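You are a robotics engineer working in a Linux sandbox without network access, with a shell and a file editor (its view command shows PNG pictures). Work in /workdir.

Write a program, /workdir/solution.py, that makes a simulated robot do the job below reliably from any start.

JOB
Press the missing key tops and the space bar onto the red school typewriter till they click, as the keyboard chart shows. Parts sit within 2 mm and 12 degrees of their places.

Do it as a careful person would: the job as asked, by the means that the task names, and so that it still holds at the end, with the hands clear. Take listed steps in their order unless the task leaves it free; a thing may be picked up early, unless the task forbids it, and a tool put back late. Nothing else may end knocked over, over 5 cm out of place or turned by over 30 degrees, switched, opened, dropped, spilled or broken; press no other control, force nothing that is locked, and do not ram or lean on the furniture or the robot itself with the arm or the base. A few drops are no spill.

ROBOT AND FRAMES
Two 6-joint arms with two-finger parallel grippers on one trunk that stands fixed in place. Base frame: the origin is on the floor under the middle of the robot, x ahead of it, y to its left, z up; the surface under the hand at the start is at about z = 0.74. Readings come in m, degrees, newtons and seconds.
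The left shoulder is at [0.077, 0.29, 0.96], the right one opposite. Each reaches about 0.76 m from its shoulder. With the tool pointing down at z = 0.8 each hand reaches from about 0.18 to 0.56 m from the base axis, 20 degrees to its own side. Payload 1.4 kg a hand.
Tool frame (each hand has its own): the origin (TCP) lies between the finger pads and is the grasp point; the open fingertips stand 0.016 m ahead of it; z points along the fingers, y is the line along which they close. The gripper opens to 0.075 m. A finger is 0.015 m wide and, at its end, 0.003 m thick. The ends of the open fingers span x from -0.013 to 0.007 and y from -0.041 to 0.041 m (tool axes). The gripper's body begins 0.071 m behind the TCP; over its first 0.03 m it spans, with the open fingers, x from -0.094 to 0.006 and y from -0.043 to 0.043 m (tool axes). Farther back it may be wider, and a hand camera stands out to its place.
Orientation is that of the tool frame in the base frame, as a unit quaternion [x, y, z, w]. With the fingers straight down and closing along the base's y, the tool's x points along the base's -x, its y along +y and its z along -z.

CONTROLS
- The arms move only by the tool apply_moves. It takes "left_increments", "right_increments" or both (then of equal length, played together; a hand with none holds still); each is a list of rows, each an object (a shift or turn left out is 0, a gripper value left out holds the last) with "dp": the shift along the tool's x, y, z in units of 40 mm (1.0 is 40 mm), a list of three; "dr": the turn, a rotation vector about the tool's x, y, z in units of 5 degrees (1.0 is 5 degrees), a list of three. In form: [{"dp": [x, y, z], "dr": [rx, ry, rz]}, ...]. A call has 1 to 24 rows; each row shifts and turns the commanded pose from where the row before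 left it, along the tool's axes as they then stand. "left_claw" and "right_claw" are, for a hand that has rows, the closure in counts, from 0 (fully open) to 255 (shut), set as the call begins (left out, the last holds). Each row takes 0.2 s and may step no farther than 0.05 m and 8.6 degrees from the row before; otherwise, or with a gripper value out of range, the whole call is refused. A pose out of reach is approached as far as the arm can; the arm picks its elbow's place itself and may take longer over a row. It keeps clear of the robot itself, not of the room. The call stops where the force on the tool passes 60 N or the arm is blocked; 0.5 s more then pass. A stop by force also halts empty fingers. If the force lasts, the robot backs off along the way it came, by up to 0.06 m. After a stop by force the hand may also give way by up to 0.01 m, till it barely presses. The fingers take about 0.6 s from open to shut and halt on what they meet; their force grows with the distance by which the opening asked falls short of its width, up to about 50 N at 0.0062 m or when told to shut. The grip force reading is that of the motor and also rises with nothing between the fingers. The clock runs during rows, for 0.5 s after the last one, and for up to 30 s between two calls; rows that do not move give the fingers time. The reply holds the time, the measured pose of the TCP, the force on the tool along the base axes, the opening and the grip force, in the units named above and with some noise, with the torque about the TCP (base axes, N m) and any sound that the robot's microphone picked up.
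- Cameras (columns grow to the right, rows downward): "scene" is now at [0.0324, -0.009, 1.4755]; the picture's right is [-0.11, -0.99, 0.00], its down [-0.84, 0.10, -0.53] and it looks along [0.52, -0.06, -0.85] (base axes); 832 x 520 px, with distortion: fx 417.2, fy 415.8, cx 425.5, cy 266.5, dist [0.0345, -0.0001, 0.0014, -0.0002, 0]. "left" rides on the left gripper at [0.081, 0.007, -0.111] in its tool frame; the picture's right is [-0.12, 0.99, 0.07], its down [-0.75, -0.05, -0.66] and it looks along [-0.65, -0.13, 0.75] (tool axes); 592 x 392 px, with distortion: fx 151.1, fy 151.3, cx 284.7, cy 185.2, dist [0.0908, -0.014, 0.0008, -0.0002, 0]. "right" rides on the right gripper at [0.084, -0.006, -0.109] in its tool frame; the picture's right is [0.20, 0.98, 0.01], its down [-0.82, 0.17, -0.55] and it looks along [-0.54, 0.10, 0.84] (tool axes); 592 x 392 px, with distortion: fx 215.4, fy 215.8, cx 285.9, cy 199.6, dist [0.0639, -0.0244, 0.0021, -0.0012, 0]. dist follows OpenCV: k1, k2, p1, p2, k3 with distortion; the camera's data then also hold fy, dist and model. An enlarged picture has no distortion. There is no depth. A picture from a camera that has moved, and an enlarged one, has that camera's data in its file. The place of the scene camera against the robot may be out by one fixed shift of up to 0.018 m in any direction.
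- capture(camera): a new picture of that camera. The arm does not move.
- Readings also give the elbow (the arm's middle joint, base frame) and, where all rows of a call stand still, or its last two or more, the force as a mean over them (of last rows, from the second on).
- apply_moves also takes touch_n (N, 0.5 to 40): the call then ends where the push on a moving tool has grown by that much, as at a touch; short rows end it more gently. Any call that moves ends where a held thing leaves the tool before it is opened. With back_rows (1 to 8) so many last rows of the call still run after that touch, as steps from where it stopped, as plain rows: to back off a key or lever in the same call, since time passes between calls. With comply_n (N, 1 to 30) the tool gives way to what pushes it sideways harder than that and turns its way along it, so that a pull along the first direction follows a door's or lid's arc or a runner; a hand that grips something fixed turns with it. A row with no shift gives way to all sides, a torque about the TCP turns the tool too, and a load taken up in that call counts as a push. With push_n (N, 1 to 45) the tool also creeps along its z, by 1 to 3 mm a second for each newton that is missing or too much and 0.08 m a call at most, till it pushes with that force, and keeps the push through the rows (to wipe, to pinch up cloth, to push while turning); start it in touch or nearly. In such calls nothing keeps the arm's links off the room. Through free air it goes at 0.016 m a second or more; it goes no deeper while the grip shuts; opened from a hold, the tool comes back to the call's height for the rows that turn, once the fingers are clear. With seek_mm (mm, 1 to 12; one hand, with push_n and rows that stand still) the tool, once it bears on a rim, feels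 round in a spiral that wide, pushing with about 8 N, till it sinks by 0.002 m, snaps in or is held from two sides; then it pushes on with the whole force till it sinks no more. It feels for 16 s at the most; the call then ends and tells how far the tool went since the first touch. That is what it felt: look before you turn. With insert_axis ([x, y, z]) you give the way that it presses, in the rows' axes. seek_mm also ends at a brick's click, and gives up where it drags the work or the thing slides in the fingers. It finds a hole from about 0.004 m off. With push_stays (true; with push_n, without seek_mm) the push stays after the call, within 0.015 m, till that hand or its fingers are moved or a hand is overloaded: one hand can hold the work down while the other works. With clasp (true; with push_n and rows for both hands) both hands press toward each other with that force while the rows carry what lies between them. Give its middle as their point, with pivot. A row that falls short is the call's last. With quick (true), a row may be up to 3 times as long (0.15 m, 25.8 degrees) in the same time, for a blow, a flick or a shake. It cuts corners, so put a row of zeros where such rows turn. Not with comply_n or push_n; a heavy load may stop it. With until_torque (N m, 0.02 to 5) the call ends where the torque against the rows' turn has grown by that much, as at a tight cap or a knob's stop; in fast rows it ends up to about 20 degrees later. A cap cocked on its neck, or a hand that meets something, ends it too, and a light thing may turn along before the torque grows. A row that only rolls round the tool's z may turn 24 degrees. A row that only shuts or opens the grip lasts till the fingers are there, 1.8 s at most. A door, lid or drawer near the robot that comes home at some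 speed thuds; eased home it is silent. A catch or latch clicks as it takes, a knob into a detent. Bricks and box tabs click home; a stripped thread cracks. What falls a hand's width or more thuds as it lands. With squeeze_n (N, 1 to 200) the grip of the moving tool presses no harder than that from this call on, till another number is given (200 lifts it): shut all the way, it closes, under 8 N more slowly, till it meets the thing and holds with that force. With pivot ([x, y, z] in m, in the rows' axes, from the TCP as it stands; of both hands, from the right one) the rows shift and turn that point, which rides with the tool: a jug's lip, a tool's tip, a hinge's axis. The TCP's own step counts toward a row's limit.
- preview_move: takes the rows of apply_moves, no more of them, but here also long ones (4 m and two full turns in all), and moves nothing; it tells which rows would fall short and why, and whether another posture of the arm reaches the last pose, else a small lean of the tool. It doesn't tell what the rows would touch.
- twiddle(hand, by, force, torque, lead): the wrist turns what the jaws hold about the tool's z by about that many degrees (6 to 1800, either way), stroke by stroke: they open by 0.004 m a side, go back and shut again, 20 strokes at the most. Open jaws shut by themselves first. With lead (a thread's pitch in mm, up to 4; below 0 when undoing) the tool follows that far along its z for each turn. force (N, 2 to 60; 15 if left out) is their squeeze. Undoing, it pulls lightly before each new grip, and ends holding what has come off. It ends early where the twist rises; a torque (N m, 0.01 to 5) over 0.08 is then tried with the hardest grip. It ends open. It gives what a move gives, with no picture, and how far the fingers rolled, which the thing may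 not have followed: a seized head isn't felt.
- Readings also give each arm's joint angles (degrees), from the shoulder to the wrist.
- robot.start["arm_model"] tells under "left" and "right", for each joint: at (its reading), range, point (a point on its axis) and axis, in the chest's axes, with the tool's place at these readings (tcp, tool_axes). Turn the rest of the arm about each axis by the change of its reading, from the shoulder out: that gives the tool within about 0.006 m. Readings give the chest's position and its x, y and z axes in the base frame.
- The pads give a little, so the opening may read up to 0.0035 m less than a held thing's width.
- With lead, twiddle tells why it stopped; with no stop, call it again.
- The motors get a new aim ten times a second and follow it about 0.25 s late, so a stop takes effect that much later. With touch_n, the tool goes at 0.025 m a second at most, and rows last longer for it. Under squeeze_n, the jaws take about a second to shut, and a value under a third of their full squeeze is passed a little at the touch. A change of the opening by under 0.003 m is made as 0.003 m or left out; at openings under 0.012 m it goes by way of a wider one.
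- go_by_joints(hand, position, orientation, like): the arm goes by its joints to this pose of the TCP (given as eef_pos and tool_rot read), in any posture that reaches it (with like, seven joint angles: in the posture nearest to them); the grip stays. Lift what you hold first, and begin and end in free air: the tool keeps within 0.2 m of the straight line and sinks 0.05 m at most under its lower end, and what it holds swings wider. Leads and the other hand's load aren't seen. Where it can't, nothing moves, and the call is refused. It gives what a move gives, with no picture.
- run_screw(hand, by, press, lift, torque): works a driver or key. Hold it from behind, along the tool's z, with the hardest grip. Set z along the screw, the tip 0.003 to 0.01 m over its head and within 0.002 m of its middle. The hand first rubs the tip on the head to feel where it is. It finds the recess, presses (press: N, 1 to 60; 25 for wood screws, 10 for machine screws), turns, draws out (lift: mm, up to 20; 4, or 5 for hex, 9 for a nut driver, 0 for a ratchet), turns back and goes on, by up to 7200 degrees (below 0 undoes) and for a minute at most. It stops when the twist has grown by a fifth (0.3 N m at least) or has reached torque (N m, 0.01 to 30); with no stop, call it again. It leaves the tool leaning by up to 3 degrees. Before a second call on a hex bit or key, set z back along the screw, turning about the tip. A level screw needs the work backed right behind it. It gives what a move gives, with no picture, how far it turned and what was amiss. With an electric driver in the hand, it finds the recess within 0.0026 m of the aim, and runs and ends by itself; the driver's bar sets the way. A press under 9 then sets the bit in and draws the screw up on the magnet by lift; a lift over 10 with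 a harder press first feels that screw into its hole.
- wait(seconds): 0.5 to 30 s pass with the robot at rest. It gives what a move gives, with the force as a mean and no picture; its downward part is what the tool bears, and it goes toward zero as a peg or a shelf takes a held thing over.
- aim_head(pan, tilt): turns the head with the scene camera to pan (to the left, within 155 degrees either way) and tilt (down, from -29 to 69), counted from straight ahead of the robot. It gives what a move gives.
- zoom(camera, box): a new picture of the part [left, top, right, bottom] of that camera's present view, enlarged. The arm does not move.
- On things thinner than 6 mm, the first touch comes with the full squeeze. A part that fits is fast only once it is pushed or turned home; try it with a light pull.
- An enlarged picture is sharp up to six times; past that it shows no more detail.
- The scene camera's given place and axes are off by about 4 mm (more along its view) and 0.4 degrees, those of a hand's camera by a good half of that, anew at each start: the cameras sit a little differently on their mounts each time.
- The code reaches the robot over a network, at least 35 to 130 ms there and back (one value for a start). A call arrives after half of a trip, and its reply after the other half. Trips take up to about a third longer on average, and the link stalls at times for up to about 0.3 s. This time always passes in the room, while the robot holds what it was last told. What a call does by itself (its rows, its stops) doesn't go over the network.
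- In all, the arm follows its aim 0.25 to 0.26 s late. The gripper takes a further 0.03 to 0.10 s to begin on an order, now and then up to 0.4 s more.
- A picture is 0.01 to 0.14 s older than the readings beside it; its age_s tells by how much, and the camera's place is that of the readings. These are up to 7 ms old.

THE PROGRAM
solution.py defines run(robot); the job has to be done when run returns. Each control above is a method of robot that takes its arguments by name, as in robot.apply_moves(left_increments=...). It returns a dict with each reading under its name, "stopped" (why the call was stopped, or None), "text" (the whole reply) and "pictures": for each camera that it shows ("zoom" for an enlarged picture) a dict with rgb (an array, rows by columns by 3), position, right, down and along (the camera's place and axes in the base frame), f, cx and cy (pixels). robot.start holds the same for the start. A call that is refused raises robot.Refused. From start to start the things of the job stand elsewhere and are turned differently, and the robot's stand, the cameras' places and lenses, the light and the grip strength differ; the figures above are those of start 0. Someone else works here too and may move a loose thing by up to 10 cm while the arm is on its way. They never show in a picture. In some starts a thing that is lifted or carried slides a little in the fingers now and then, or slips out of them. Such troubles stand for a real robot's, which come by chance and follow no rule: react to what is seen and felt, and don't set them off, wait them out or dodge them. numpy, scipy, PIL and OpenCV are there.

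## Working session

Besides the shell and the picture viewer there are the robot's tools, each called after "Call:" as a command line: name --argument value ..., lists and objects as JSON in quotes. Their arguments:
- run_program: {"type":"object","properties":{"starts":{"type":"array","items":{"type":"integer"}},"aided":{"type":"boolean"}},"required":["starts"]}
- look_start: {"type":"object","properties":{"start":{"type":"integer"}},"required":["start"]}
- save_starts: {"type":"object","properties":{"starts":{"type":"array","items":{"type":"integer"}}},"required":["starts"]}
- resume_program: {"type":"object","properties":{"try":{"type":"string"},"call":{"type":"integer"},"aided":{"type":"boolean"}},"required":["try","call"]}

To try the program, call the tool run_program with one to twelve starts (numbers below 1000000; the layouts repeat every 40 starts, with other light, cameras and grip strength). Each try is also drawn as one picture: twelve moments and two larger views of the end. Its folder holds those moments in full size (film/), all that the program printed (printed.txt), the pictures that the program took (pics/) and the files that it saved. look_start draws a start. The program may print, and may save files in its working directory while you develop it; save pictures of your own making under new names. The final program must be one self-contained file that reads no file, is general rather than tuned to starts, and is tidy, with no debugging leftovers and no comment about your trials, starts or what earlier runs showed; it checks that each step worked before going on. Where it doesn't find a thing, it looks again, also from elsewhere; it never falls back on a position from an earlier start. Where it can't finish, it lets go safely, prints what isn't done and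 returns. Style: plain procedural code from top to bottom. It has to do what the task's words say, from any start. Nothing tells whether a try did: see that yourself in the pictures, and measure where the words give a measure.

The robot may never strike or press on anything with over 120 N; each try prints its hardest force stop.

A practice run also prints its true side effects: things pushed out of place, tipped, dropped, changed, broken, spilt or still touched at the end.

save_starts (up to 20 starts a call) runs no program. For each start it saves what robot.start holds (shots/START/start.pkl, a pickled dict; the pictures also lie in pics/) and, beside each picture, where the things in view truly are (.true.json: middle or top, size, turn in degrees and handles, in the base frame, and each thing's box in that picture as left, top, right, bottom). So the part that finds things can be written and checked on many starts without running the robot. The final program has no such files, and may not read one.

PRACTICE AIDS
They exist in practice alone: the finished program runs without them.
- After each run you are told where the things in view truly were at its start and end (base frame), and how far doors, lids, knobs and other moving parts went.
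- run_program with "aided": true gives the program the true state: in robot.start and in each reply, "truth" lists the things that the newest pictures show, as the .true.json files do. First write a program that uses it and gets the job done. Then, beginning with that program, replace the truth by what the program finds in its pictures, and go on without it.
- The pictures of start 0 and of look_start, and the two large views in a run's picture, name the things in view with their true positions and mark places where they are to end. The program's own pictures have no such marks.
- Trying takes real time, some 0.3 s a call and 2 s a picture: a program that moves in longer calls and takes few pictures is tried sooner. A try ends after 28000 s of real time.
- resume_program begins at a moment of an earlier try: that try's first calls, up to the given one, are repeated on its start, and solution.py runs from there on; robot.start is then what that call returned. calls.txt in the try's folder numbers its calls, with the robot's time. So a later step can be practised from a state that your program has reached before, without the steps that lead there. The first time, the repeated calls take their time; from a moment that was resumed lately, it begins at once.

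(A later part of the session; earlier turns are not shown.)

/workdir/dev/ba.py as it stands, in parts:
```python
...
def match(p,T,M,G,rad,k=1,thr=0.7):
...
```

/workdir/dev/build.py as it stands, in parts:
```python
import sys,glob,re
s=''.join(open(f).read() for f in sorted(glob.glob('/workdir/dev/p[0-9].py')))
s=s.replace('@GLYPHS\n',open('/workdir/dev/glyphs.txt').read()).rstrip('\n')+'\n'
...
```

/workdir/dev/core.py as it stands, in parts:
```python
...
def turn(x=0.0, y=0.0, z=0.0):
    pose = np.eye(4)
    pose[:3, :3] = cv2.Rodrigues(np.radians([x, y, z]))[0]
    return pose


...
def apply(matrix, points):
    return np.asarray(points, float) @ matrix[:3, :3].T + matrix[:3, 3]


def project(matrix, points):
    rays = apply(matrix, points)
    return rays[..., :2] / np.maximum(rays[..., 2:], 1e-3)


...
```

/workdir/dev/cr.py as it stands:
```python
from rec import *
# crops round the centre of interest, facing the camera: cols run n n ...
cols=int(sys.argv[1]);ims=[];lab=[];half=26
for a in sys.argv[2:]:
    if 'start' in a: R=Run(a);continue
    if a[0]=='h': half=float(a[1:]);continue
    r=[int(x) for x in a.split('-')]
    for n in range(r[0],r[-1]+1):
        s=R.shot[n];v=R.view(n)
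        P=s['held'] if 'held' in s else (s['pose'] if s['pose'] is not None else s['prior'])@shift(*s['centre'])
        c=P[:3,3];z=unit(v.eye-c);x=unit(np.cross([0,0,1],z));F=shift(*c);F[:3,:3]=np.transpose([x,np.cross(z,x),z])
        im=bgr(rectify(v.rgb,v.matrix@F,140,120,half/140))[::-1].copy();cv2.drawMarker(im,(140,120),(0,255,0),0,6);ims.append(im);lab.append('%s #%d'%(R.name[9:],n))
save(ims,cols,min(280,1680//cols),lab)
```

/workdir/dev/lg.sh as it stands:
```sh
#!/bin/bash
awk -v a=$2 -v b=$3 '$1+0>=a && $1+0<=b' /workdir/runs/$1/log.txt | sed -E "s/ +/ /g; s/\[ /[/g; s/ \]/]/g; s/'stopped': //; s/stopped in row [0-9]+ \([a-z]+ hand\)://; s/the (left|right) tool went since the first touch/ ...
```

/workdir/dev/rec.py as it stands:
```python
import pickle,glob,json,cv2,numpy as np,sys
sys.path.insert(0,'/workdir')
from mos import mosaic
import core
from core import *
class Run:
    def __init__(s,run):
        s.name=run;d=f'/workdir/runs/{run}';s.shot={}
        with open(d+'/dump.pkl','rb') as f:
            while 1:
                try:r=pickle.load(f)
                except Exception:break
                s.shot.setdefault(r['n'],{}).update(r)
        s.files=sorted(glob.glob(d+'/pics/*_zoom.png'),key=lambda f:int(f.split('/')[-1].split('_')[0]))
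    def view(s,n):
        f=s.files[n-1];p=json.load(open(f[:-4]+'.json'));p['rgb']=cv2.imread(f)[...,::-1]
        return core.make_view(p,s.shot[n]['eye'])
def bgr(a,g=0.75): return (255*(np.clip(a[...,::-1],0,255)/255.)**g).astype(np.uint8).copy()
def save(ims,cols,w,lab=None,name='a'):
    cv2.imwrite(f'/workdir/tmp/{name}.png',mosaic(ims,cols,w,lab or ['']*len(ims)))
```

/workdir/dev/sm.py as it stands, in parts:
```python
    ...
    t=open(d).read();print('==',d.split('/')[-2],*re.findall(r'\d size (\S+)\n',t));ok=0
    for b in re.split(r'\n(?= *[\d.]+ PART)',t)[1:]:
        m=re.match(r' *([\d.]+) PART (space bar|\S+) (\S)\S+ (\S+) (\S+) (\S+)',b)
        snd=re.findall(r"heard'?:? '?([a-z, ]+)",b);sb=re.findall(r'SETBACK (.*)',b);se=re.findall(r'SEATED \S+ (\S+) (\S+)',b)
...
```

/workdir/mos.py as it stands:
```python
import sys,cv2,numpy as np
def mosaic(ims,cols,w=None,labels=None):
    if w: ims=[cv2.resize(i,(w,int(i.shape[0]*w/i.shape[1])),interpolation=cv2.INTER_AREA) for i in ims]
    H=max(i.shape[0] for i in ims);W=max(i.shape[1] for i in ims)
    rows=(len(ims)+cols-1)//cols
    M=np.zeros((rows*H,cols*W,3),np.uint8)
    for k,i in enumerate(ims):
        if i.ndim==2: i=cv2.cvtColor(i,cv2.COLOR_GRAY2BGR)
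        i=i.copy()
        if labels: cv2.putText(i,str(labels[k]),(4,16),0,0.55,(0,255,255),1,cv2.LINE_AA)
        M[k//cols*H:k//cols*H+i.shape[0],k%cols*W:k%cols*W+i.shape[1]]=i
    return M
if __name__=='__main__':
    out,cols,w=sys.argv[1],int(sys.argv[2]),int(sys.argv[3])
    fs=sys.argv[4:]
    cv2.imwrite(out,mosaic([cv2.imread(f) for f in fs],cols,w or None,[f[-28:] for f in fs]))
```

View /workdir/tmp/b.png

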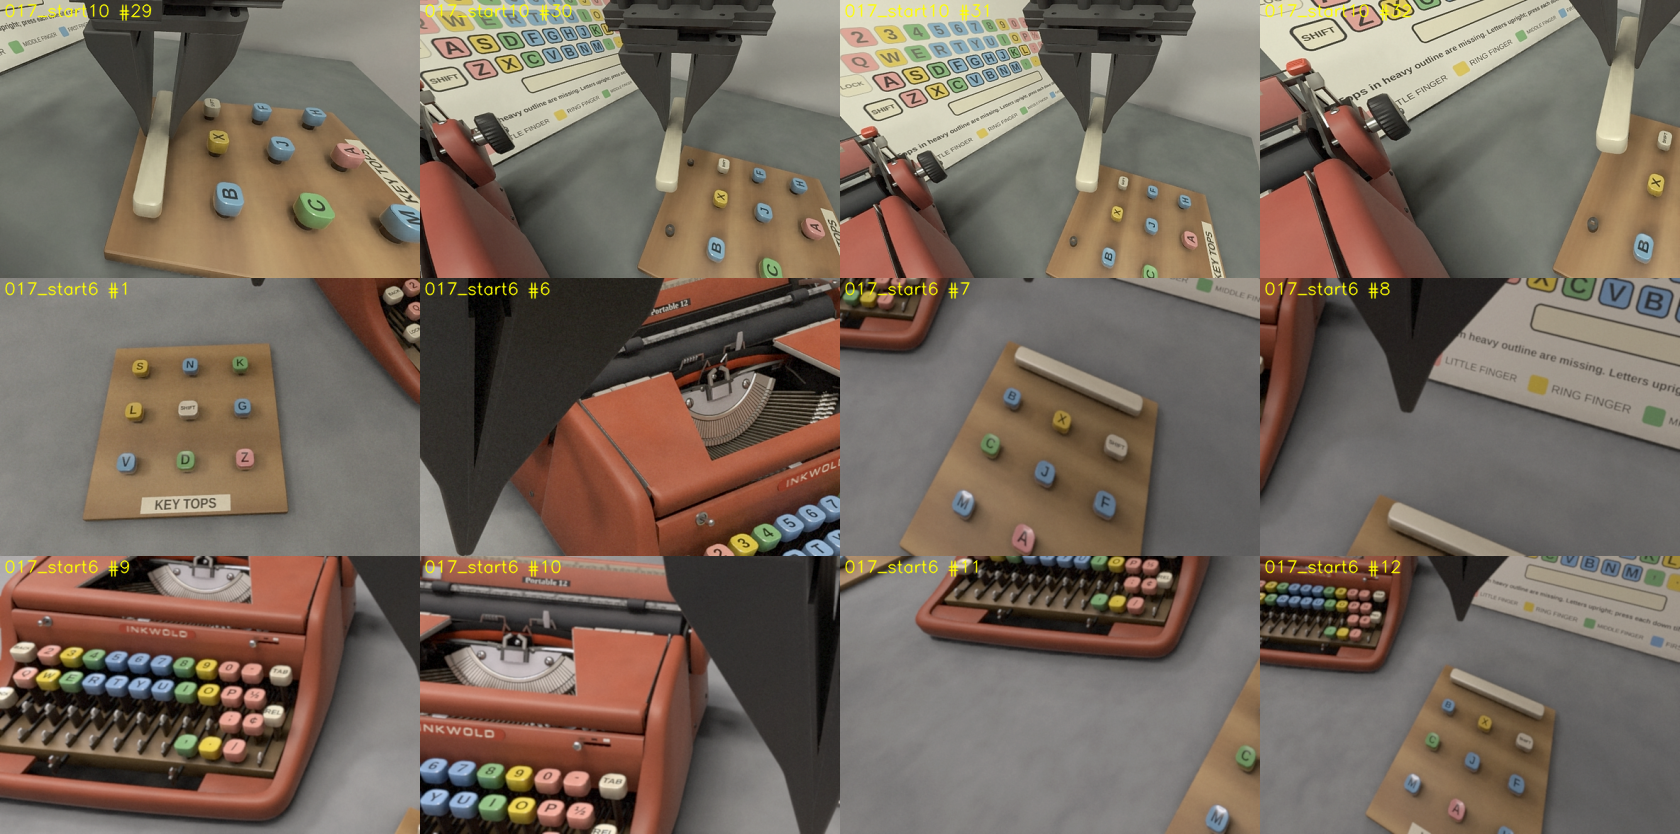

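View /workdir/tmp/c.png

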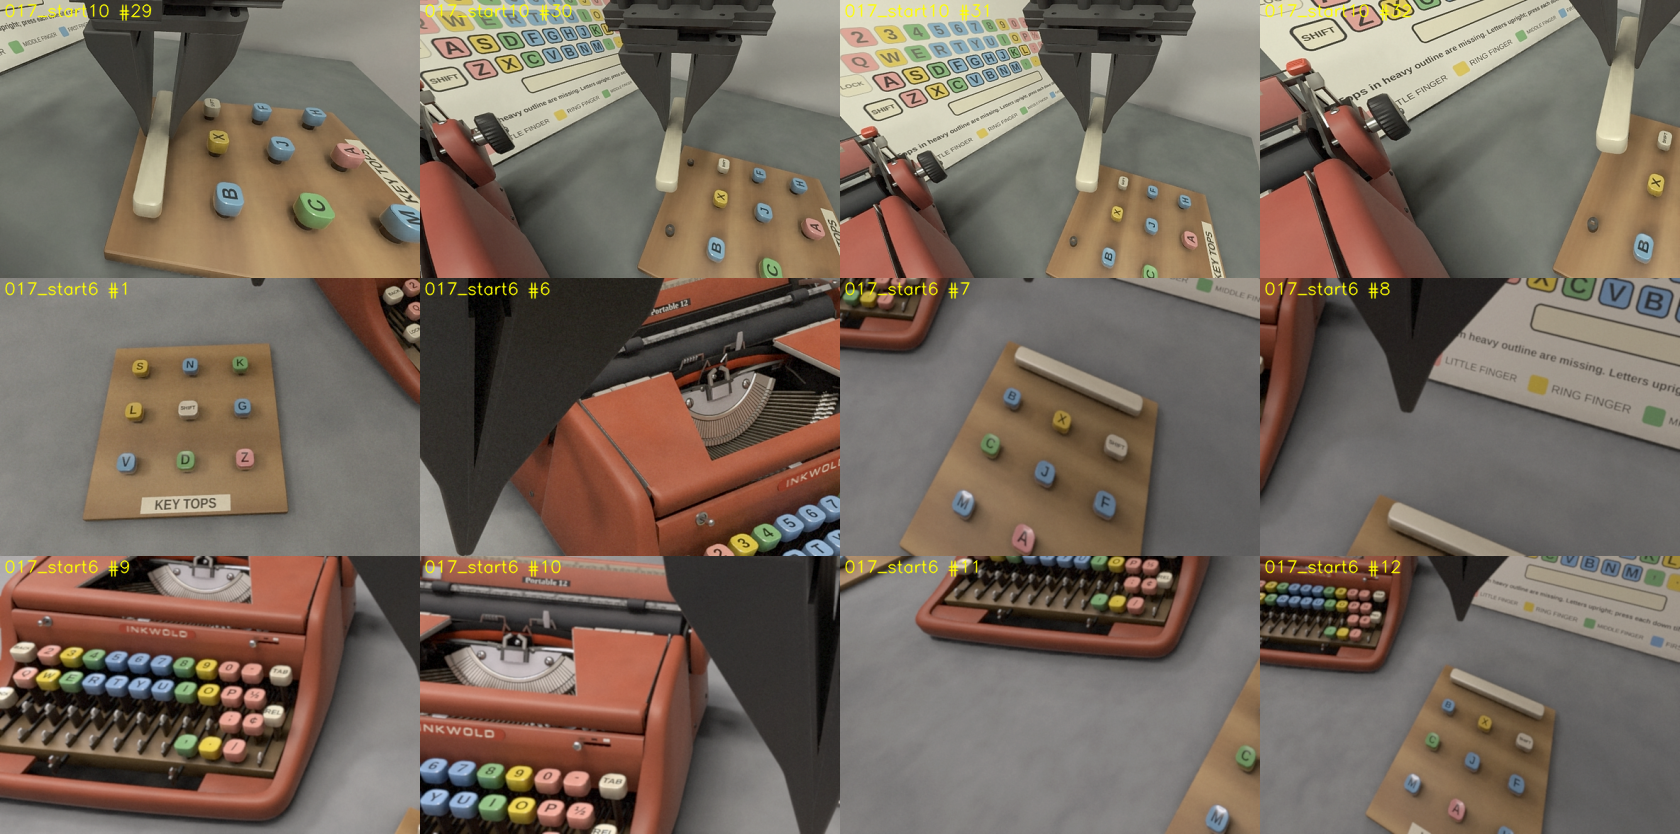

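View /workdir/tmp/a.png

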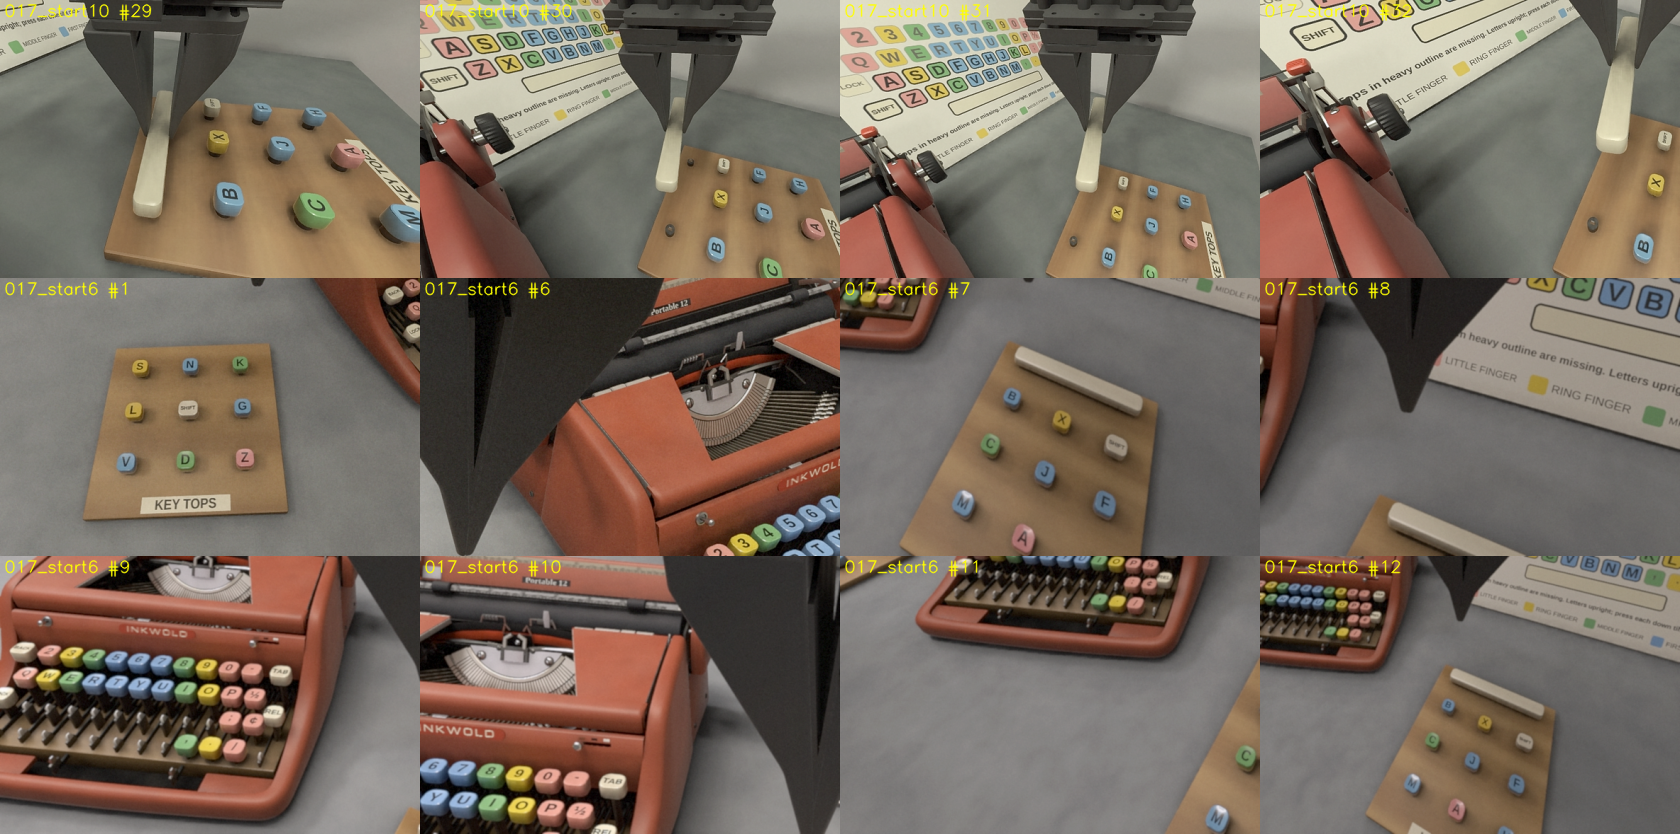

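```bash
cd /workdir; cat show.py; cat > dev/sh.py <<'E'
# usage: sh.py cols width RUN n n RUN n ...
import sys,cv2,numpy as np,glob
sys.path.insert(0,'/workdir/dev')
from rec import Run
cols,w=int(sys.argv[1]),int(sys.argv[2]);ims=[]
for a in sys.argv[3:]:
    if '_' in a: R=Run(a);continue
    ns=range(int(a.split('-')[0]),int(a.split('-')[-1])+1)
    for n in ns:
        im=np.ascontiguousarray(R.view(n).rgb.astype(np.uint8)[...,::-1]);im=cv2.resize(im,(w,int(w*392/592)),interpolation=cv2.INTER_AREA)
        cv2.putText(im,'%s #%d'%(R.name[-7:],n),(3,14),0,.5,(0,255,255));ims.append(im)
while len(ims)%cols: ims.append(ims[0]*0)
cv2.imwrite('/workdir/tmp/a.png',np.vstack([np.hstack(ims[i:i+cols]) for i in range(0,len(ims),cols)]))
E
rm -f tmp/a.png; python3 dev/sh.py 3 480 018_start4 5 6 16 018_start8 1 2 28 018_start10 9 10 018_start45 7
```

```text
import sys,glob,cv2,numpy as np
from mos import mosaic
def files(run): return sorted(glob.glob(f'/workdir/runs/{run}/pics/*_zoom.png'),key=lambda f:int(f.split('/')[-1].split('_')[0]))
if __name__=='__main__':
    cols,w=int(sys.argv[1]),int(sys.argv[2]);ims=[];lab=[]
    for a in sys.argv[3:]:
        if 'start' in a: F=files(a);run=a;continue
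        r=[int(x) for x in a.split('-')]
        for n in range(r[0],r[-1]+1):
            ims.append((255*(cv2.imread(F[n-1])[::-1,::-1]/255.)**0.75).astype(np.uint8));lab.append(f'{run} #{n}')
    cv2.imwrite('/workdir/tmp/a.png',mosaic(ims,cols,w,lab))
```

View /workdir/tmp/a.png

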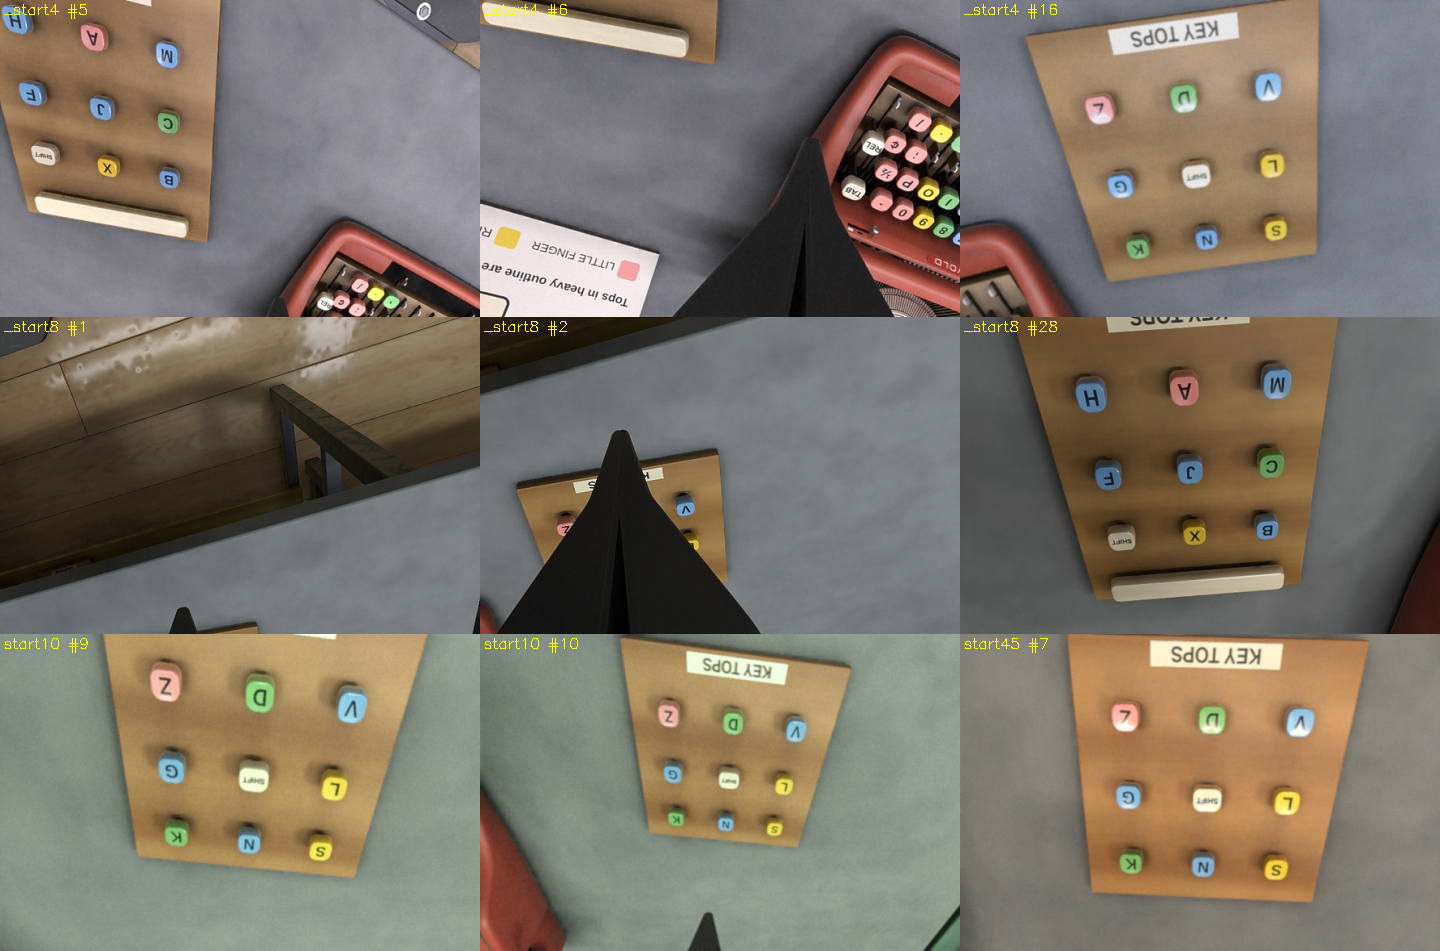

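```bash
cd /workdir; dev/lg.sh 018_start4 385 425 140 | grep -v align; echo; dev/lg.sh 018_start1 353 385 140; echo;  dev/lg.sh 018_start40 66 95 140| grep -v align
cat > dev/al.py <<'E'
import re,glob,sys,numpy as np,collections
D=collections.defaultdict(list)
for d in glob.glob('/workdir/runs/%s/log.txt'%sys.argv[1]):
    for m in re.finditer(r'align (\d+) \[(.*?)\] \[(.*?)\].* m(\d) a(\d)',open(d).read()):
        D[int(m[1]),int(m[4]),min(int(m[5]),2)].append([float(x) for x in (m[2]+' '+m[3]).split()])
for k in sorted(D):
    a=np.array(D[k]);print(k,len(a),a.mean(0).round(2),np.sqrt((a**2).mean(0)).round(2))
E
python3 dev/al.py '018_*'
```

```text
 387.5 approach 45 #180 (24, 24, 0, 0, 0.06) [0.4, 1.7, -1.1]
 393.8 held #187 13.5 8.9 0.75 [-0.13 0.19 0.]
 395.5 lower 0 [0.22 -0.7 1.39] [-0.23 0.13 -0.05] [0.7, -2.0, 1.5] #188 (19, 19, 0, 0, 0.05) [-1.7, 0.6, 0.5]
 397.3 released [-0.1, 0.9, 0.5] 18.3 0.0
 399.1 sits #189 0.92 [-0.13 -1.01 0.]
 405.6 ! {" touch"}
 405.6 pushed [1.44 1.13 0.24] [0.76 0.66 -0.41] [0.5, -1.0, 5.5] 18 #193 (19, 19, 0, 0, 0.05) [-2.7, 0.9, -0.7]
 413.0 ! {" touch"}
 413.0 pushed [1.29 0.1 0.17] [0.2 0.61 -0.4] [-1.4, -0.4, 8.1] 28 #196 (19, 20, 0, 0, 0.05) [-0.6, -0.5, -1.4]
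 421.2 ! {" touch"}
 421.2 pushed [-0.67 0.47 0.08] [1.42 1.57 -1.25] [-2.7, -0.9, 12.8] 38 #198 (17, 19, 0, 0, 0.05) [-0.6, 1.6, -2.4]
 422.9 SEATED K False 0.96 [-0.13 -0.8 0.] #199 (12, 13, 0, 0, 0.06) [3.3, 3.7, 3.0]
 422.9 PART J right 35.0 0.0 28.0 [28.74 -86.35] 11.9

 353.2 ! {'heard': 'snap'}
 353.2 SEATED SHIFT True 0.95 [-0.03 -0.09 0.] #178 (20, 20, 0, 0, 0.15) [2.9, 1.7, 1.1]
 353.2 PART L left 33.75 -90.0 35.0 [65. -86.35] 10.26
 357.4 approach 35 #179 (11, 12, 85, 85, 0.07) [-14.4, 1.0, -3.3]
 357.4 on peg 0.95 [-0.39 -0.07 0.]
 359.4 align 9 [-1.46 -0.32 0.79] [-0.23 -0.35 -0.14] #180 (12, 12, 79, 79, 0.08) [0.6, 0.4, -1.7] m2 a0
 361.0 align 0 [-0.22 -0.39 -0.15] [-0.29 -0.04 0.01] #181 (9, 9, 75, 75, 0.08) [0.6, 0.4, 0.2] m2 a0
 363.7 gripped 12.1 12.02 6.4 [2.12 -0.11 13.29] [-0.19 -0.27 -0.03] #182 (9, 10, 77, 77, 0.09) [-0.0, -0.2, -0.1]
 369.9 approach 45 #183 (20, 20, 0, 0, 0.09) [-0.2, -17.6, -8.9]
 372.1 align 16 [0.58 2.61 0.33] [-0.41 0.08 0.36] #184 (19, 19, 0, 0, 0.06) [-0.9, -2.7, -0.4] m2 a0
 373.7 align 16 [-0.34 -0.44 -2.91] [-0.16 0.27 -0.05] #185 (19, 19, 0, 0, 0.06) [-0.2, 0.1, -0.3] m2 a1
 375.3 align 8 [1.5 0.5 3.12] [0.16 -0.34 -0.08] #186 (17, 17, 0, 0, 0.06) [-0.3, 0.1, 0.2] m2 a0
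 376.8 align 8 [-0.7 0.05 -0.91] [0.04 -0.07 0.21] #187 (18, 19, 0, 0, 0.06) [0.3, -0.2, -0.1] m2 a1
 376.8 held #188 12.1 11.5 0.9 [0.92 0.01 0.]
 378.3 lower 0 [0.52 -0.07 4.47] [0.06 -0.12 0.18] [-0.8, 1.7, -0.3] #189 (18, 19, 0, 0, 0.05) [-0.5, 0.3, -0.6]
 379.2 lower 0 [0.18 -0.05 4.12] [0.05 -0.07 0.21] [-0.2, 0.1, 3.2] #190 (18, 18, 0, 0, 0.06) [-0.1, 0.3, -0.4]
 380.2 lower 0 [-0.1 0.04 3.82] [0.1 0.02 -0.] [-2.8, 6.4, 3.0] #191 (18, 18, 0, 0, 0.05) [-0.4, 0.3, -0.6]
 382.0 released [-0.9, 1.6, 1.8] 16.0 0.1
 383.8 sits #192 0.0 [0. 0. 0.]
 383.8 SETBACK it fell off its stem

 66.5 held #37 14.0 17.7
 67.9 lower 0 [0.13 0.46 2.76] [-0.04 0. 0.09] [-0.1, 0.1, 0.3] #38 (14, 14, 0, 0, 0.19) [0.2, 0.2, 0.2]
 69.4 released [0.9, 0.1, 0.3] 19.9 0.0
 76.8 ! {" touch"}
 76.8 pushed [-0.28 0.8 0.85] [0.5 -0.21 -0.06] [-1.4, -1.0, 5.5] 18 #42 (14, 15, 0, 0, 0.2) [0.5, 0.2, -0.6]
 83.3 ! {" touch"}
 83.3 pushed [0.13 -0.77 0.74] [0.13 -0.08 -0.08] [-2.1, -1.1, 5.3] 28 #44 (16, 16, 0, 0, 0.18) [0.6, -0.1, -0.9]
 91.7 ! {" touch", 'heard': 'snap'}
 91.7 pushed [-0.19 -0.34 -0.47] [0.53 -1.03 -0.69] [-1.2, 0.5, 15.1] 38 #46 (15, 15, 0, 0, 0.21) [1.4, -0.2, -2.1]
 93.3 SEATED bar True 1 #47 (12, 12, 0, 0, 0.14) [-1.9, 0.4, 1.6]
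 93.3 PART SHIFT right 35.0 0.0 28.0 [111.05 -106.2] 4.02
(0, 0, 0) 29 [-0.33  0.39  0.17  0.03 -0.   -0.09] [0.9  1.   0.61 0.14 0.15 0.21]
(0, 0, 1) 18 [-0.1  -0.09 -0.8  -0.1  -0.02 -0.02] [0.69 0.6  0.97 0.22 0.16 0.13]
(0, 0, 2) 20 [ 0.02 -0.   -0.33 -0.02  0.04  0.01] [0.7  0.59 0.69 0.13 0.15 0.16]
(0, 1, 0) 37 [-0.24  0.2   0.03  0.01 -0.01  0.01] [0.65 0.66 0.58 0.2  0.16 0.19]
(0, 1, 1) 19 [ 0.01  0.1   0.1   0.02  0.02 -0.  ] [0.49 0.52 0.52 0.17 0.14 0.16]
(0, 1, 2) 6 [-0.37 -0.13 -0.12 -0.08 -0.05 -0.08] [0.66 0.71 1.12 0.16 0.12 0.13]
(0, 2, 0) 35 [ 0.12  0.04 -0.14 -0.03 -0.03  0.04] [0.56 0.64 0.56 0.19 0.18 0.16]
(0, 2, 1) 18 [0.1  0.1  0.   0.01 0.03 0.03] [0.37 0.53 0.58 0.15 0.2  0.16]
(0, 2, 2) 8 [-0.16  0.15  0.07 -0.05  0.08 -0.06] [0.63 0.41 0.35 0.11 0.23 0.09]
(5, 0, 0) 37 [ 0.5  -0.08  2.06 -0.07 -0.13 -0.04] [1.15 1.04 2.29 0.2  0.23 0.18]
(5, 0, 1) 20 [ 0.41 -0.36 -0.14 -0.08 -0.1  -0.05] [0.83 0.82 1.39 0.14 0.19 0.12]
(5, 0, 2) 4 [ 0.49  0.6   0.59  0.12 -0.08 -0.02] [0.98 1.15 1.57 0.19 0.21 0.1 ]
(5, 1, 0) 41 [ 0.23  0.31  2.74  0.15 -0.11 -0.06] [0.63 0.72 2.85 0.26 0.19 0.16]
(5, 1, 1) 24 [ 0.19  0.3  -0.09  0.04 -0.11 -0.07] [0.47 0.55 0.55 0.12 0.18 0.14]
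(5, 2, 0) 36 [-0.04  0.18  2.61  0.08 -0.16 -0.18] [0.97 0.64 2.78 0.22 0.35 0.31]
(5, 2, 1) 23 [-0.02  0.09 -0.35 -0.01  0.05 -0.01] [0.67 0.61 0.86 0.1  0.21 0.2 ]
(8, 0, 0) 32 [-0.52  0.38 -0.03 -0.02  0.06  0.1 ] [1.02 0.88 1.28 0.21 0.19 0.17]
(8, 0, 1) 26 [-0.49  0.23 -1.02 -0.03  0.13  0.08] [0.89 0.8  1.42 0.16 0.23 0.17]
(8, 0, 2) 35 [ 0.04 -0.07 -0.1   0.    0.02 -0.04] [1.01 0.98 1.58 0.22 0.16 0.12]
(8, 1, 0) 41 [-0.12  0.05 -0.06 -0.    0.   -0.07] [0.71 0.89 0.79 0.14 0.17 0.21]
(8, 1, 1) 25 [ 0.08  0.05 -0.22  0.05  0.01  0.01] [0.45 0.57 0.8  0.15 0.15 0.13]
(8, 1, 2) 5 [-0.    0.07  0.79  0.02  0.03  0.03] [0.43 0.31 1.12 0.11 0.2  0.1 ]
(8, 2, 0) 40 [ 0.05  0.13 -0.03  0.   -0.02  0.01] [0.74 0.88 0.98 0.21 0.21 0.19]
(8, 2, 1) 25 [ 0.1  -0.08 -0.23 -0.03 -0.02 -0.06] [0.54 0.46 0.92 0.13 0.18 0.24]
(8, 2, 2) 10 [-0.02 -0.08  0.16 -0.01 -0.    0.05] [0.79 0.34 1.35 0.13 0.19 0.2 ]
(9, 0, 0) 29 [ 0.09  0.61  0.65  0.05 -0.02 -0.1 ] [1.18 1.55 1.02 0.25 0.26 0.27]
(9, 0, 1) 3 [-1.54  0.4  -0.85  0.    0.07  0.11] [1.75 0.66 1.12 0.02 0.09 0.15]
(9, 1, 0) 37 [-1.24  0.61  0.75  0.   -0.06  0.09] [1.81 1.5  1.29 0.19 0.19 0.29]
(9, 1, 1) 12 [ 0.42  0.11 -0.31 -0.03 -0.12  0.  ] [0.62 0.54 0.61 0.18 0.2  0.1 ]
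(9, 2, 0) 35 [-1.32  0.73  0.28 -0.   -0.06  0.01] [1.8  1.48 1.01 0.21 0.24 0.38]
(9, 2, 1) 9 [ 0.07  0.02  0.    0.06 -0.06 -0.16] [0.39 0.41 0.48 0.15 0.22 0.19]
(16, 0, 0) 29 [-0.55  0.9  -0.19 -0.03 -0.05  0.15] [1.95 1.43 1.21 0.3  0.24 0.24]
(16, 0, 1) 7 [-0.39  0.39 -1.27  0.12 -0.09  0.04] [0.81 0.72 1.67 0.25 0.19 0.08]
(16, 1, 0) 37 [-0.98  0.82 -0.05 -0.02 -0.03 -0.06] [1.82 1.65 1.04 0.17 0.17 0.22]
(16, 1, 1) 10 [-0.25  0.57  0.01 -0.01  0.05  0.06] [0.77 0.74 0.58 0.1  0.2  0.15]
(16, 2, 0) 35 [-0.58  1.   -0.06 -0.01 -0.17 -0.19] [1.71 1.95 1.59 0.26 0.27 0.35]
(16, 2, 1) 11 [ 0.14  0.51 -0.3   0.04 -0.05  0.04] [0.58 1.48 1.45 0.29 0.19 0.22]
(16, 2, 2) 2 [-0.94 -4.03 -4.29 -0.96  0.22 -0.26] [0.94 4.55 5.33 1.1  0.27 0.31]
```

```bash
cd /workdir/dev; cat rec.py; cat > tz.py <<'E'
from rec import *
R=Run(sys.argv[1]);k=sys.argv[2]
for n in range(int(sys.argv[3]),int(sys.argv[4])+1):
    T=R.shot[n].get('truth') or []
    print(n,[(q['name'].replace('letter ','').replace(' key top',''),q['centre'],q['yaw'],q['tilt']) for q in T if q['name'].replace('letter ','').replace(' key top','') in k.split(',')])
E
python3 tz.py 018_start4 k,l 187 199; python3 tz.py 018_start1 l 186 193; grep -n -i -E "snap|heard" ../runs/018_start4/calls.txt | head -3; python3 - <<'E'
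from rec import *
R=Run('018_start4');print(R.shot[190]['truth'][0]);print(R.shot[190]['truth'][3])
E
python3 cr.py 4 018_start1 186-192
```

```text
import pickle,glob,json,cv2,numpy as np,sys
sys.path.insert(0,'/workdir')
from mos import mosaic
import core
from core import *
class Run:
    def __init__(s,run):
        s.name=run;d=f'/workdir/runs/{run}';s.shot={}
        with open(d+'/dump.pkl','rb') as f:
            while 1:
                try:r=pickle.load(f)
                except Exception:break
                s.shot.setdefault(r['n'],{}).update(r)
        s.files=sorted(glob.glob(d+'/pics/*_zoom.png'),key=lambda f:int(f.split('/')[-1].split('_')[0]))
    def view(s,n):
        f=s.files[n-1];p=json.load(open(f[:-4]+'.json'));p['rgb']=cv2.imread(f)[...,::-1]
        return core.make_view(p,s.shot[n]['eye'])
def bgr(a,g=0.75): return (255*(np.clip(a[...,::-1],0,255)/255.)**g).astype(np.uint8).copy()
def save(ims,cols,w,lab=None,name='a'):
    cv2.imwrite(f'/workdir/tmp/{name}.png',mosaic(ims,cols,w,lab or ['']*len(ims)))
187 [('k', [0.437, -0.117, 0.786], -100.0, 0), ('l', [0.434, -0.134, 0.777], -101.0, 0)]
188 [('k', [0.437, -0.117, 0.777], -100.0, 0), ('l', [0.434, -0.134, 0.777], -101.0, 0)]
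189 [('k', [0.437, -0.117, 0.777], -100.0, 0), ('l', [0.434, -0.134, 0.777], -101.0, 0)]
190 [('k', [0.437, -0.117, 0.777], -100.0, 0), ('l', [0.434, -0.134, 0.777], -101.0, 0)]
191 [('k', [0.437, -0.117, 0.777], -100.0, 0), ('l', [0.434, -0.134, 0.777], -101.0, 0)]
192 [('k', [0.437, -0.117, 0.777], -100.0, 0), ('l', [0.434, -0.134, 0.777], -101.0, 0)]
193 [('k', [0.437, -0.117, 0.777], -100.0, 0), ('l', [0.434, -0.134, 0.777], -101.0, 0)]
194 [('k', [0.437, -0.117, 0.777], -100.0, 0), ('l', [0.434, -0.134, 0.777], -101.0, 0)]
195 [('k', [0.437, -0.117, 0.777], -100.0, 0), ('l', [0.434, -0.134, 0.777], -101.0, 0)]
196 [('k', [0.437, -0.117, 0.777], -100.0, 0), ('l', [0.434, -0.134, 0.777], -101.0, 0)]
197 [('k', [0.437, -0.117, 0.777], -100.0, 0), ('l', [0.434, -0.134, 0.777], -101.0, 0)]
198 [('k', [0.439, -0.119, 0.777], -100.0, 0), ('l', [0.436, -0.136, 0.777], -101.0, 0)]
199 [('k', [0.439, -0.119, 0.777], -100.0, 0), ('l', [0.436, -0.136, 0.777], -101.0, 0)]
186 [('l', [0.372, -0.199, 0.802], -86.0, 0)]
187 [('l', [0.371, -0.197, 0.798], -86.0, 0)]
188 [('l', [0.371, -0.197, 0.798], -86.0, 0)]
189 [('l', [0.371, -0.198, 0.796], -86.0, 0)]
190 [('l', [0.371, -0.198, 0.795], -86.0, 0)]
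191 [('l', [0.371, -0.198, 0.795], -86.0, 0)]
192 [('l', [0.365, -0.197, 0.791], -80.0, 58)]
193 [('l', [0.365, -0.197, 0.791], -80.0, 58)]
{'name': 'red school typewriter', 'centre': [0.527, -0.079, 0.805], 'size': [0.339, 0.279, 0.146], 'yaw': -100.0, 'tilt': 0, 'foot_top_z': [0.732, 0.878]}
{'name': 'letter s key top', 'centre': [0.489, 0.208, 0.752], 'size': [0.014, 0.013, 0.01], 'yaw': -107.0, 'tilt': 0, 'foot_top_z': [0.747, 0.757]}
```

View /workdir/tmp/a.png

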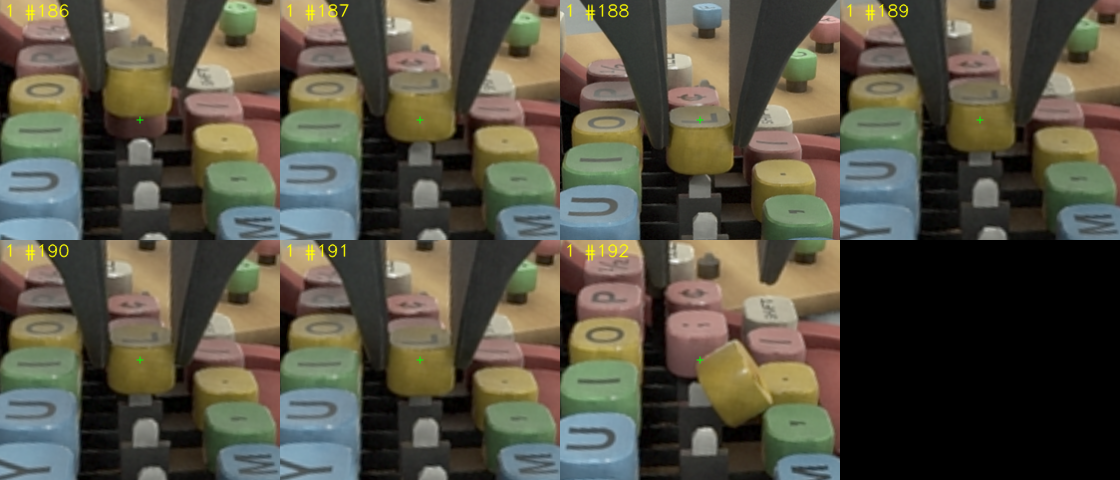

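```bash
cd /workdir/dev; cat > er.py <<'E'
from rec import *
import re
def nm(q): return q['name'].replace('letter ','').replace(' key top','').upper()
A=[]
for d in sorted(glob.glob('/workdir/runs/'+sys.argv[1])):
    R=Run(d.split('/')[-1]);t=open(d+'/log.txt').read();E={}
    def rel(n,k):
        T=R.shot[n].get('truth') or []
        q=[x for x in T if nm(x)==k];w=[x for x in T if 'typewriter' in x['name']]
        if not q or not w:return None
        return apply(turn(z=-w[0]['yaw']),1000*(np.array(q[0]['centre'])-w[0]['centre']))
    for b in re.split(r'\n(?= *[\d.]+ PART)',t)[1:]:
        m=re.match(r' *([\d.]+) PART (space bar|\S+) (\S)\S+ (\S+) (\S+) (\S+)',b)
        se=re.search(r'SEATED .* #(\d+)',b)
        if not se or len(m[2])>1:continue
        f=rel(int(se[1]),m[2])
        al=re.findall(r'align 8 \[(.*?)\] .*?#(\d+)',b);h=re.search(r'held #(\d+) \S+ \S+ (\S+) \[(.*?)\]',b)
        es=[rel(int(n),m[2])-f-np.array(o.split(),float)-[0,0,8] for o,n in al if f is not None and rel(int(n),m[2]) is not None]
        if es:
            e=apply(turn(z=-float(m[5])),np.mean(es,0));ho=apply(turn(z=-float(m[5])),np.array(h[3].split(),float));nl=len(re.findall(' lower ',b))
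            E.setdefault(m[3],[]).append([*e,*ho[:2]]);A.append([*e,*ho[:2],float(h[2]),nl])
            if nl>2:print('   ',m[2],m[3],m[5],m[6],e,ho[:2],h[2],'#'+h[1],nl)
    for k,v in E.items():print(R.name,k,len(v),np.mean(v,0),np.std(v,0))
A=np.array(A);A=A[A[:,5]>.7];print(A.mean(0),A.std(0));print(np.corrcoef(A.T)[:3,3:])
E
python3 er.py '018_*'; grep -h -A14 "PART space" ../runs/018_*/log.txt >/dev/null; for f in ../runs/018_*/log.txt; do awk '/PART space/{p=1} /SEATED/{if(p){print;exit}} p&&/pushed|lower/{print}' $f | cut -c1-90; done
```

```text
    H r 0.0 28.0 [-0.88  1.33 -0.1 ] [-0.05  0.46] 0.76 #215 4
018_start1 r 7 [-0.25  0.86 -0.06 -0.02  0.31] [0.38 0.64 0.08 0.07 0.35]
018_start1 l 4 [-0.54  0.99 -0.13 -0.23  0.28] [0.07 0.35 0.31 0.06 0.21]
    Z l 0.0 28.0 [-0.02  1.55 -0.12] [-0.22  1.28] 0.56 #177 5
    F r 0.0 28.0 [-0.38  1.2  -0.27] [-0.04 -0.4 ] 0.65 #317 7
018_start2 r 8 [-0.29  1.12 -0.5  -0.07 -0.39] [0.43 0.43 0.76 0.08 1.57]
018_start2 l 6 [-0.37  0.97 -0.45 -0.23 -0.13] [0.66 0.65 0.84 0.29 1.88]
018_start4 r 5 [-0.15  1.5  -0.49 -0.01  0.5 ] [0.27 0.53 0.4  0.05 0.36]
018_start4 l 5 [-0.19  0.58 -0.57 -0.13  0.41] [0.61 0.25 0.19 0.13 0.3 ]
    H r 0.0 28.0 [-0.46  0.74 -0.99] [ 0.01 -0.09] 0.79 #295 4
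018_start40 r 7 [-0.25  0.71 -0.93  0.01 -0.3 ] [0.5  0.34 0.93 0.15 1.26]
018_start40 l 7 [-0.34  0.5  -0.62 -0.    0.85] [0.3  0.35 0.71 0.13 1.22]
    H r 0.0 28.0 [-0.26  1.4  -0.45] [-0.04  0.49] 0.8 #199 5
    S l 0.0 28.0 [-0.26  1.2  -0.45] [-0.28  0.31] 0.86 #261 3
018_start45 r 6 [-0.22  1.2  -0.99  0.03 -0.43] [0.53 0.52 0.93 0.12 1.4 ]
018_start45 l 4 [-0.43  1.04 -0.29 -0.24  0.48] [0.16 0.5  0.2  0.07 0.15]
    A r 90.0 25.0 [-0.11  1.28 -0.92] [0.21 0.54] 0.77 #282 7
018_start6 r 7 [ 0.24  0.87 -0.52  0.    0.48] [0.35 0.54 0.58 0.15 0.16]
018_start6 l 6 [ 0.21  0.76 -0.42 -0.18  0.33] [0.27 0.57 0.26 0.14 0.33]
[-0.22  0.92 -0.6  -0.06  0.12  0.79  1.62] [0.5  0.56 0.74 0.16 1.13 0.06 1.18]
[[ 0.    0.14  0.06 -0.11]
 [ 0.26 -0.05  0.28  0.21]
 [-0.54  0.75 -0.16 -0.06]]
  74.4  lower 0 [0.38 0.07 3.41] [0.12 0.06 0.13] [-0.3, -0.7, 0.3] #42 (12, 12, 0, 0, 0.2
  81.9  pushed [ 1.01 -1.39 -0.09] [ 0.12 -0.36 -0.05] [-0.4, 0.0, 5.8] 18 #45 (15, 15, 0,
  83.4  SEATED bar True 1 #46 (14, 14, 0, 0, 0.14) [-0.9, 1.8, 1.4]
  67.5  lower 0 [0.43 0.94 3.83] [-0.03 -0.02 -0.11] [-4.0, -2.4, 0.8] #36 (14, 15, 0, 0, 
  76.6  pushed [0.08 0.9  1.16] [ 0.24 -0.22  0.09] [-1.0, -0.2, 4.9] 18 #40 (17, 17, 0, 0
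  83.8  pushed [-0.32  0.69  1.09] [ 0.5  -0.63 -0.14] [0.6, 0.6, 6.3] 28 #42 (16, 16, 0, 
  92.5  pushed [ 0.26 -0.47 -0.33] [ 0.29 -1.19 -0.36] [0.4, 1.3, 16.0] 38 #44 (18, 18, 0,
  94.2  SEATED bar True 1 #45 (15, 15, 0, 0, 0.14) [-1.4, 2.5, 3.8]
  86.2  lower 0 [ 0.27 -0.44  3.47] [ 0.26 -0.25  0.27] [0.0, -1.3, 1.1] #42 (14, 14, 0, 0
  95.3  pushed [ 0.24 -0.4  -0.16] [-0.03 -0.05 -0.01] [0.8, 0.0, 5.7] 18 #46 (16, 16, 0, 
  96.8  SEATED bar True 1 #47 (16, 17, 0, 0, 0.11) [0.5, 1.4, 0.4]
  67.9  lower 0 [0.13 0.46 2.76] [-0.04  0.    0.09] [-0.1, 0.1, 0.3] #38 (14, 14, 0, 0, 0
  76.8  pushed [-0.28  0.8   0.85] [ 0.5  -0.21 -0.06] [-1.4, -1.0, 5.5] 18 #42 (14, 15, 0
  83.3  pushed [ 0.13 -0.77  0.74] [ 0.13 -0.08 -0.08] [-2.1, -1.1, 5.3] 28 #44 (16, 16, 0
  91.7  pushed [-0.19 -0.34 -0.47] [ 0.53 -1.03 -0.69] [-1.2, 0.5, 15.1] 38 #46 (15, 15, 0
  93.3  SEATED bar True 1 #47 (12, 12, 0, 0, 0.14) [-1.9, 0.4, 1.6]
  63.3  lower 0 [0.41 0.63 3.22] [0.36 0.2  0.06] [0.1, 0.5, 1.6] #33 (14, 14, 0, 0, 0.22)
  71.2  pushed [-0.35  0.9  -0.23] [0.33 0.09 0.02] [-0.2, 0.8, 3.8] 18 #36 (17, 17, 0, 0,
  72.7  SEATED bar True 1 #37 (17, 17, 0, 0, 0.12) [-0.5, 0.5, 0.6]
  66.7  lower 0 [0.23 0.17 2.45] [0.15 0.05 0.06] [-0.3, -0.1, 0.6] #37 (13, 15, 0, 0, 0.1
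  75.8  pushed [-0.16  0.15  0.1 ] [ 0.15  0.03 -0.29] [-0.5, 0.1, 6.1] 18 #41 (15, 15, 0,
  77.3  SEATED bar True 1 #42 (11, 11, 0, 0, 0.15) [1.0, -0.7, 1.8]
```

```bash
cd /workdir/dev; cat > t5.py <<'E'
from rec import *
import re
ims=[];lab=[]
for d in sorted(glob.glob('/workdir/runs/'+sys.argv[1])):
    R=Run(d.split('/')[-1]);t=open(d+'/log.txt').read()
    for b in re.split(r'\n(?= *[\d.]+ PART)',t)[1:]:
        h=re.search(r'held #(\d+) \S+ \S+ (\S+) \[(.*?)\]',b);g=re.search(r'gripped .*#(\d+)',b)
        if not h: continue
        o=np.array(h[3].split(),float)
        if abs(o[1]-.35)<1 and float(h[2])>.68: continue
        n=int(h[1]);s=R.shot[n];rel=inv(s['tool'])@s['held']
        tl=[q['tilt'] for q in s['truth'] or [] if q['name'].upper()=='LETTER %s KEY TOP'%s['name']]
        for k in (int(g[1]),int(g[1])+1,n):
            v=R.view(k);P=R.shot[k]['tool']@rel;c=project(v.matrix@P,[0,0,-3]);r=13*v.focal/apply(v.matrix,P[:3,3])[2]
            M=np.array([[-r/80,0,c[0]+r],[0,-r/80,c[1]+r]]);ims.append(bgr(cv2.warpAffine(v.rgb,M,(160,160),flags=cv2.INTER_CUBIC|cv2.WARP_INVERSE_MAP)));lab.append('%s#%d'%(R.name[9:],k)+(' %s %.1f %s'%(h[2],o[1],tl) if k==n else ''))
save(ims,9,160,lab)
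E
python3 t5.py '018_*'
```

```text
(no output)
```

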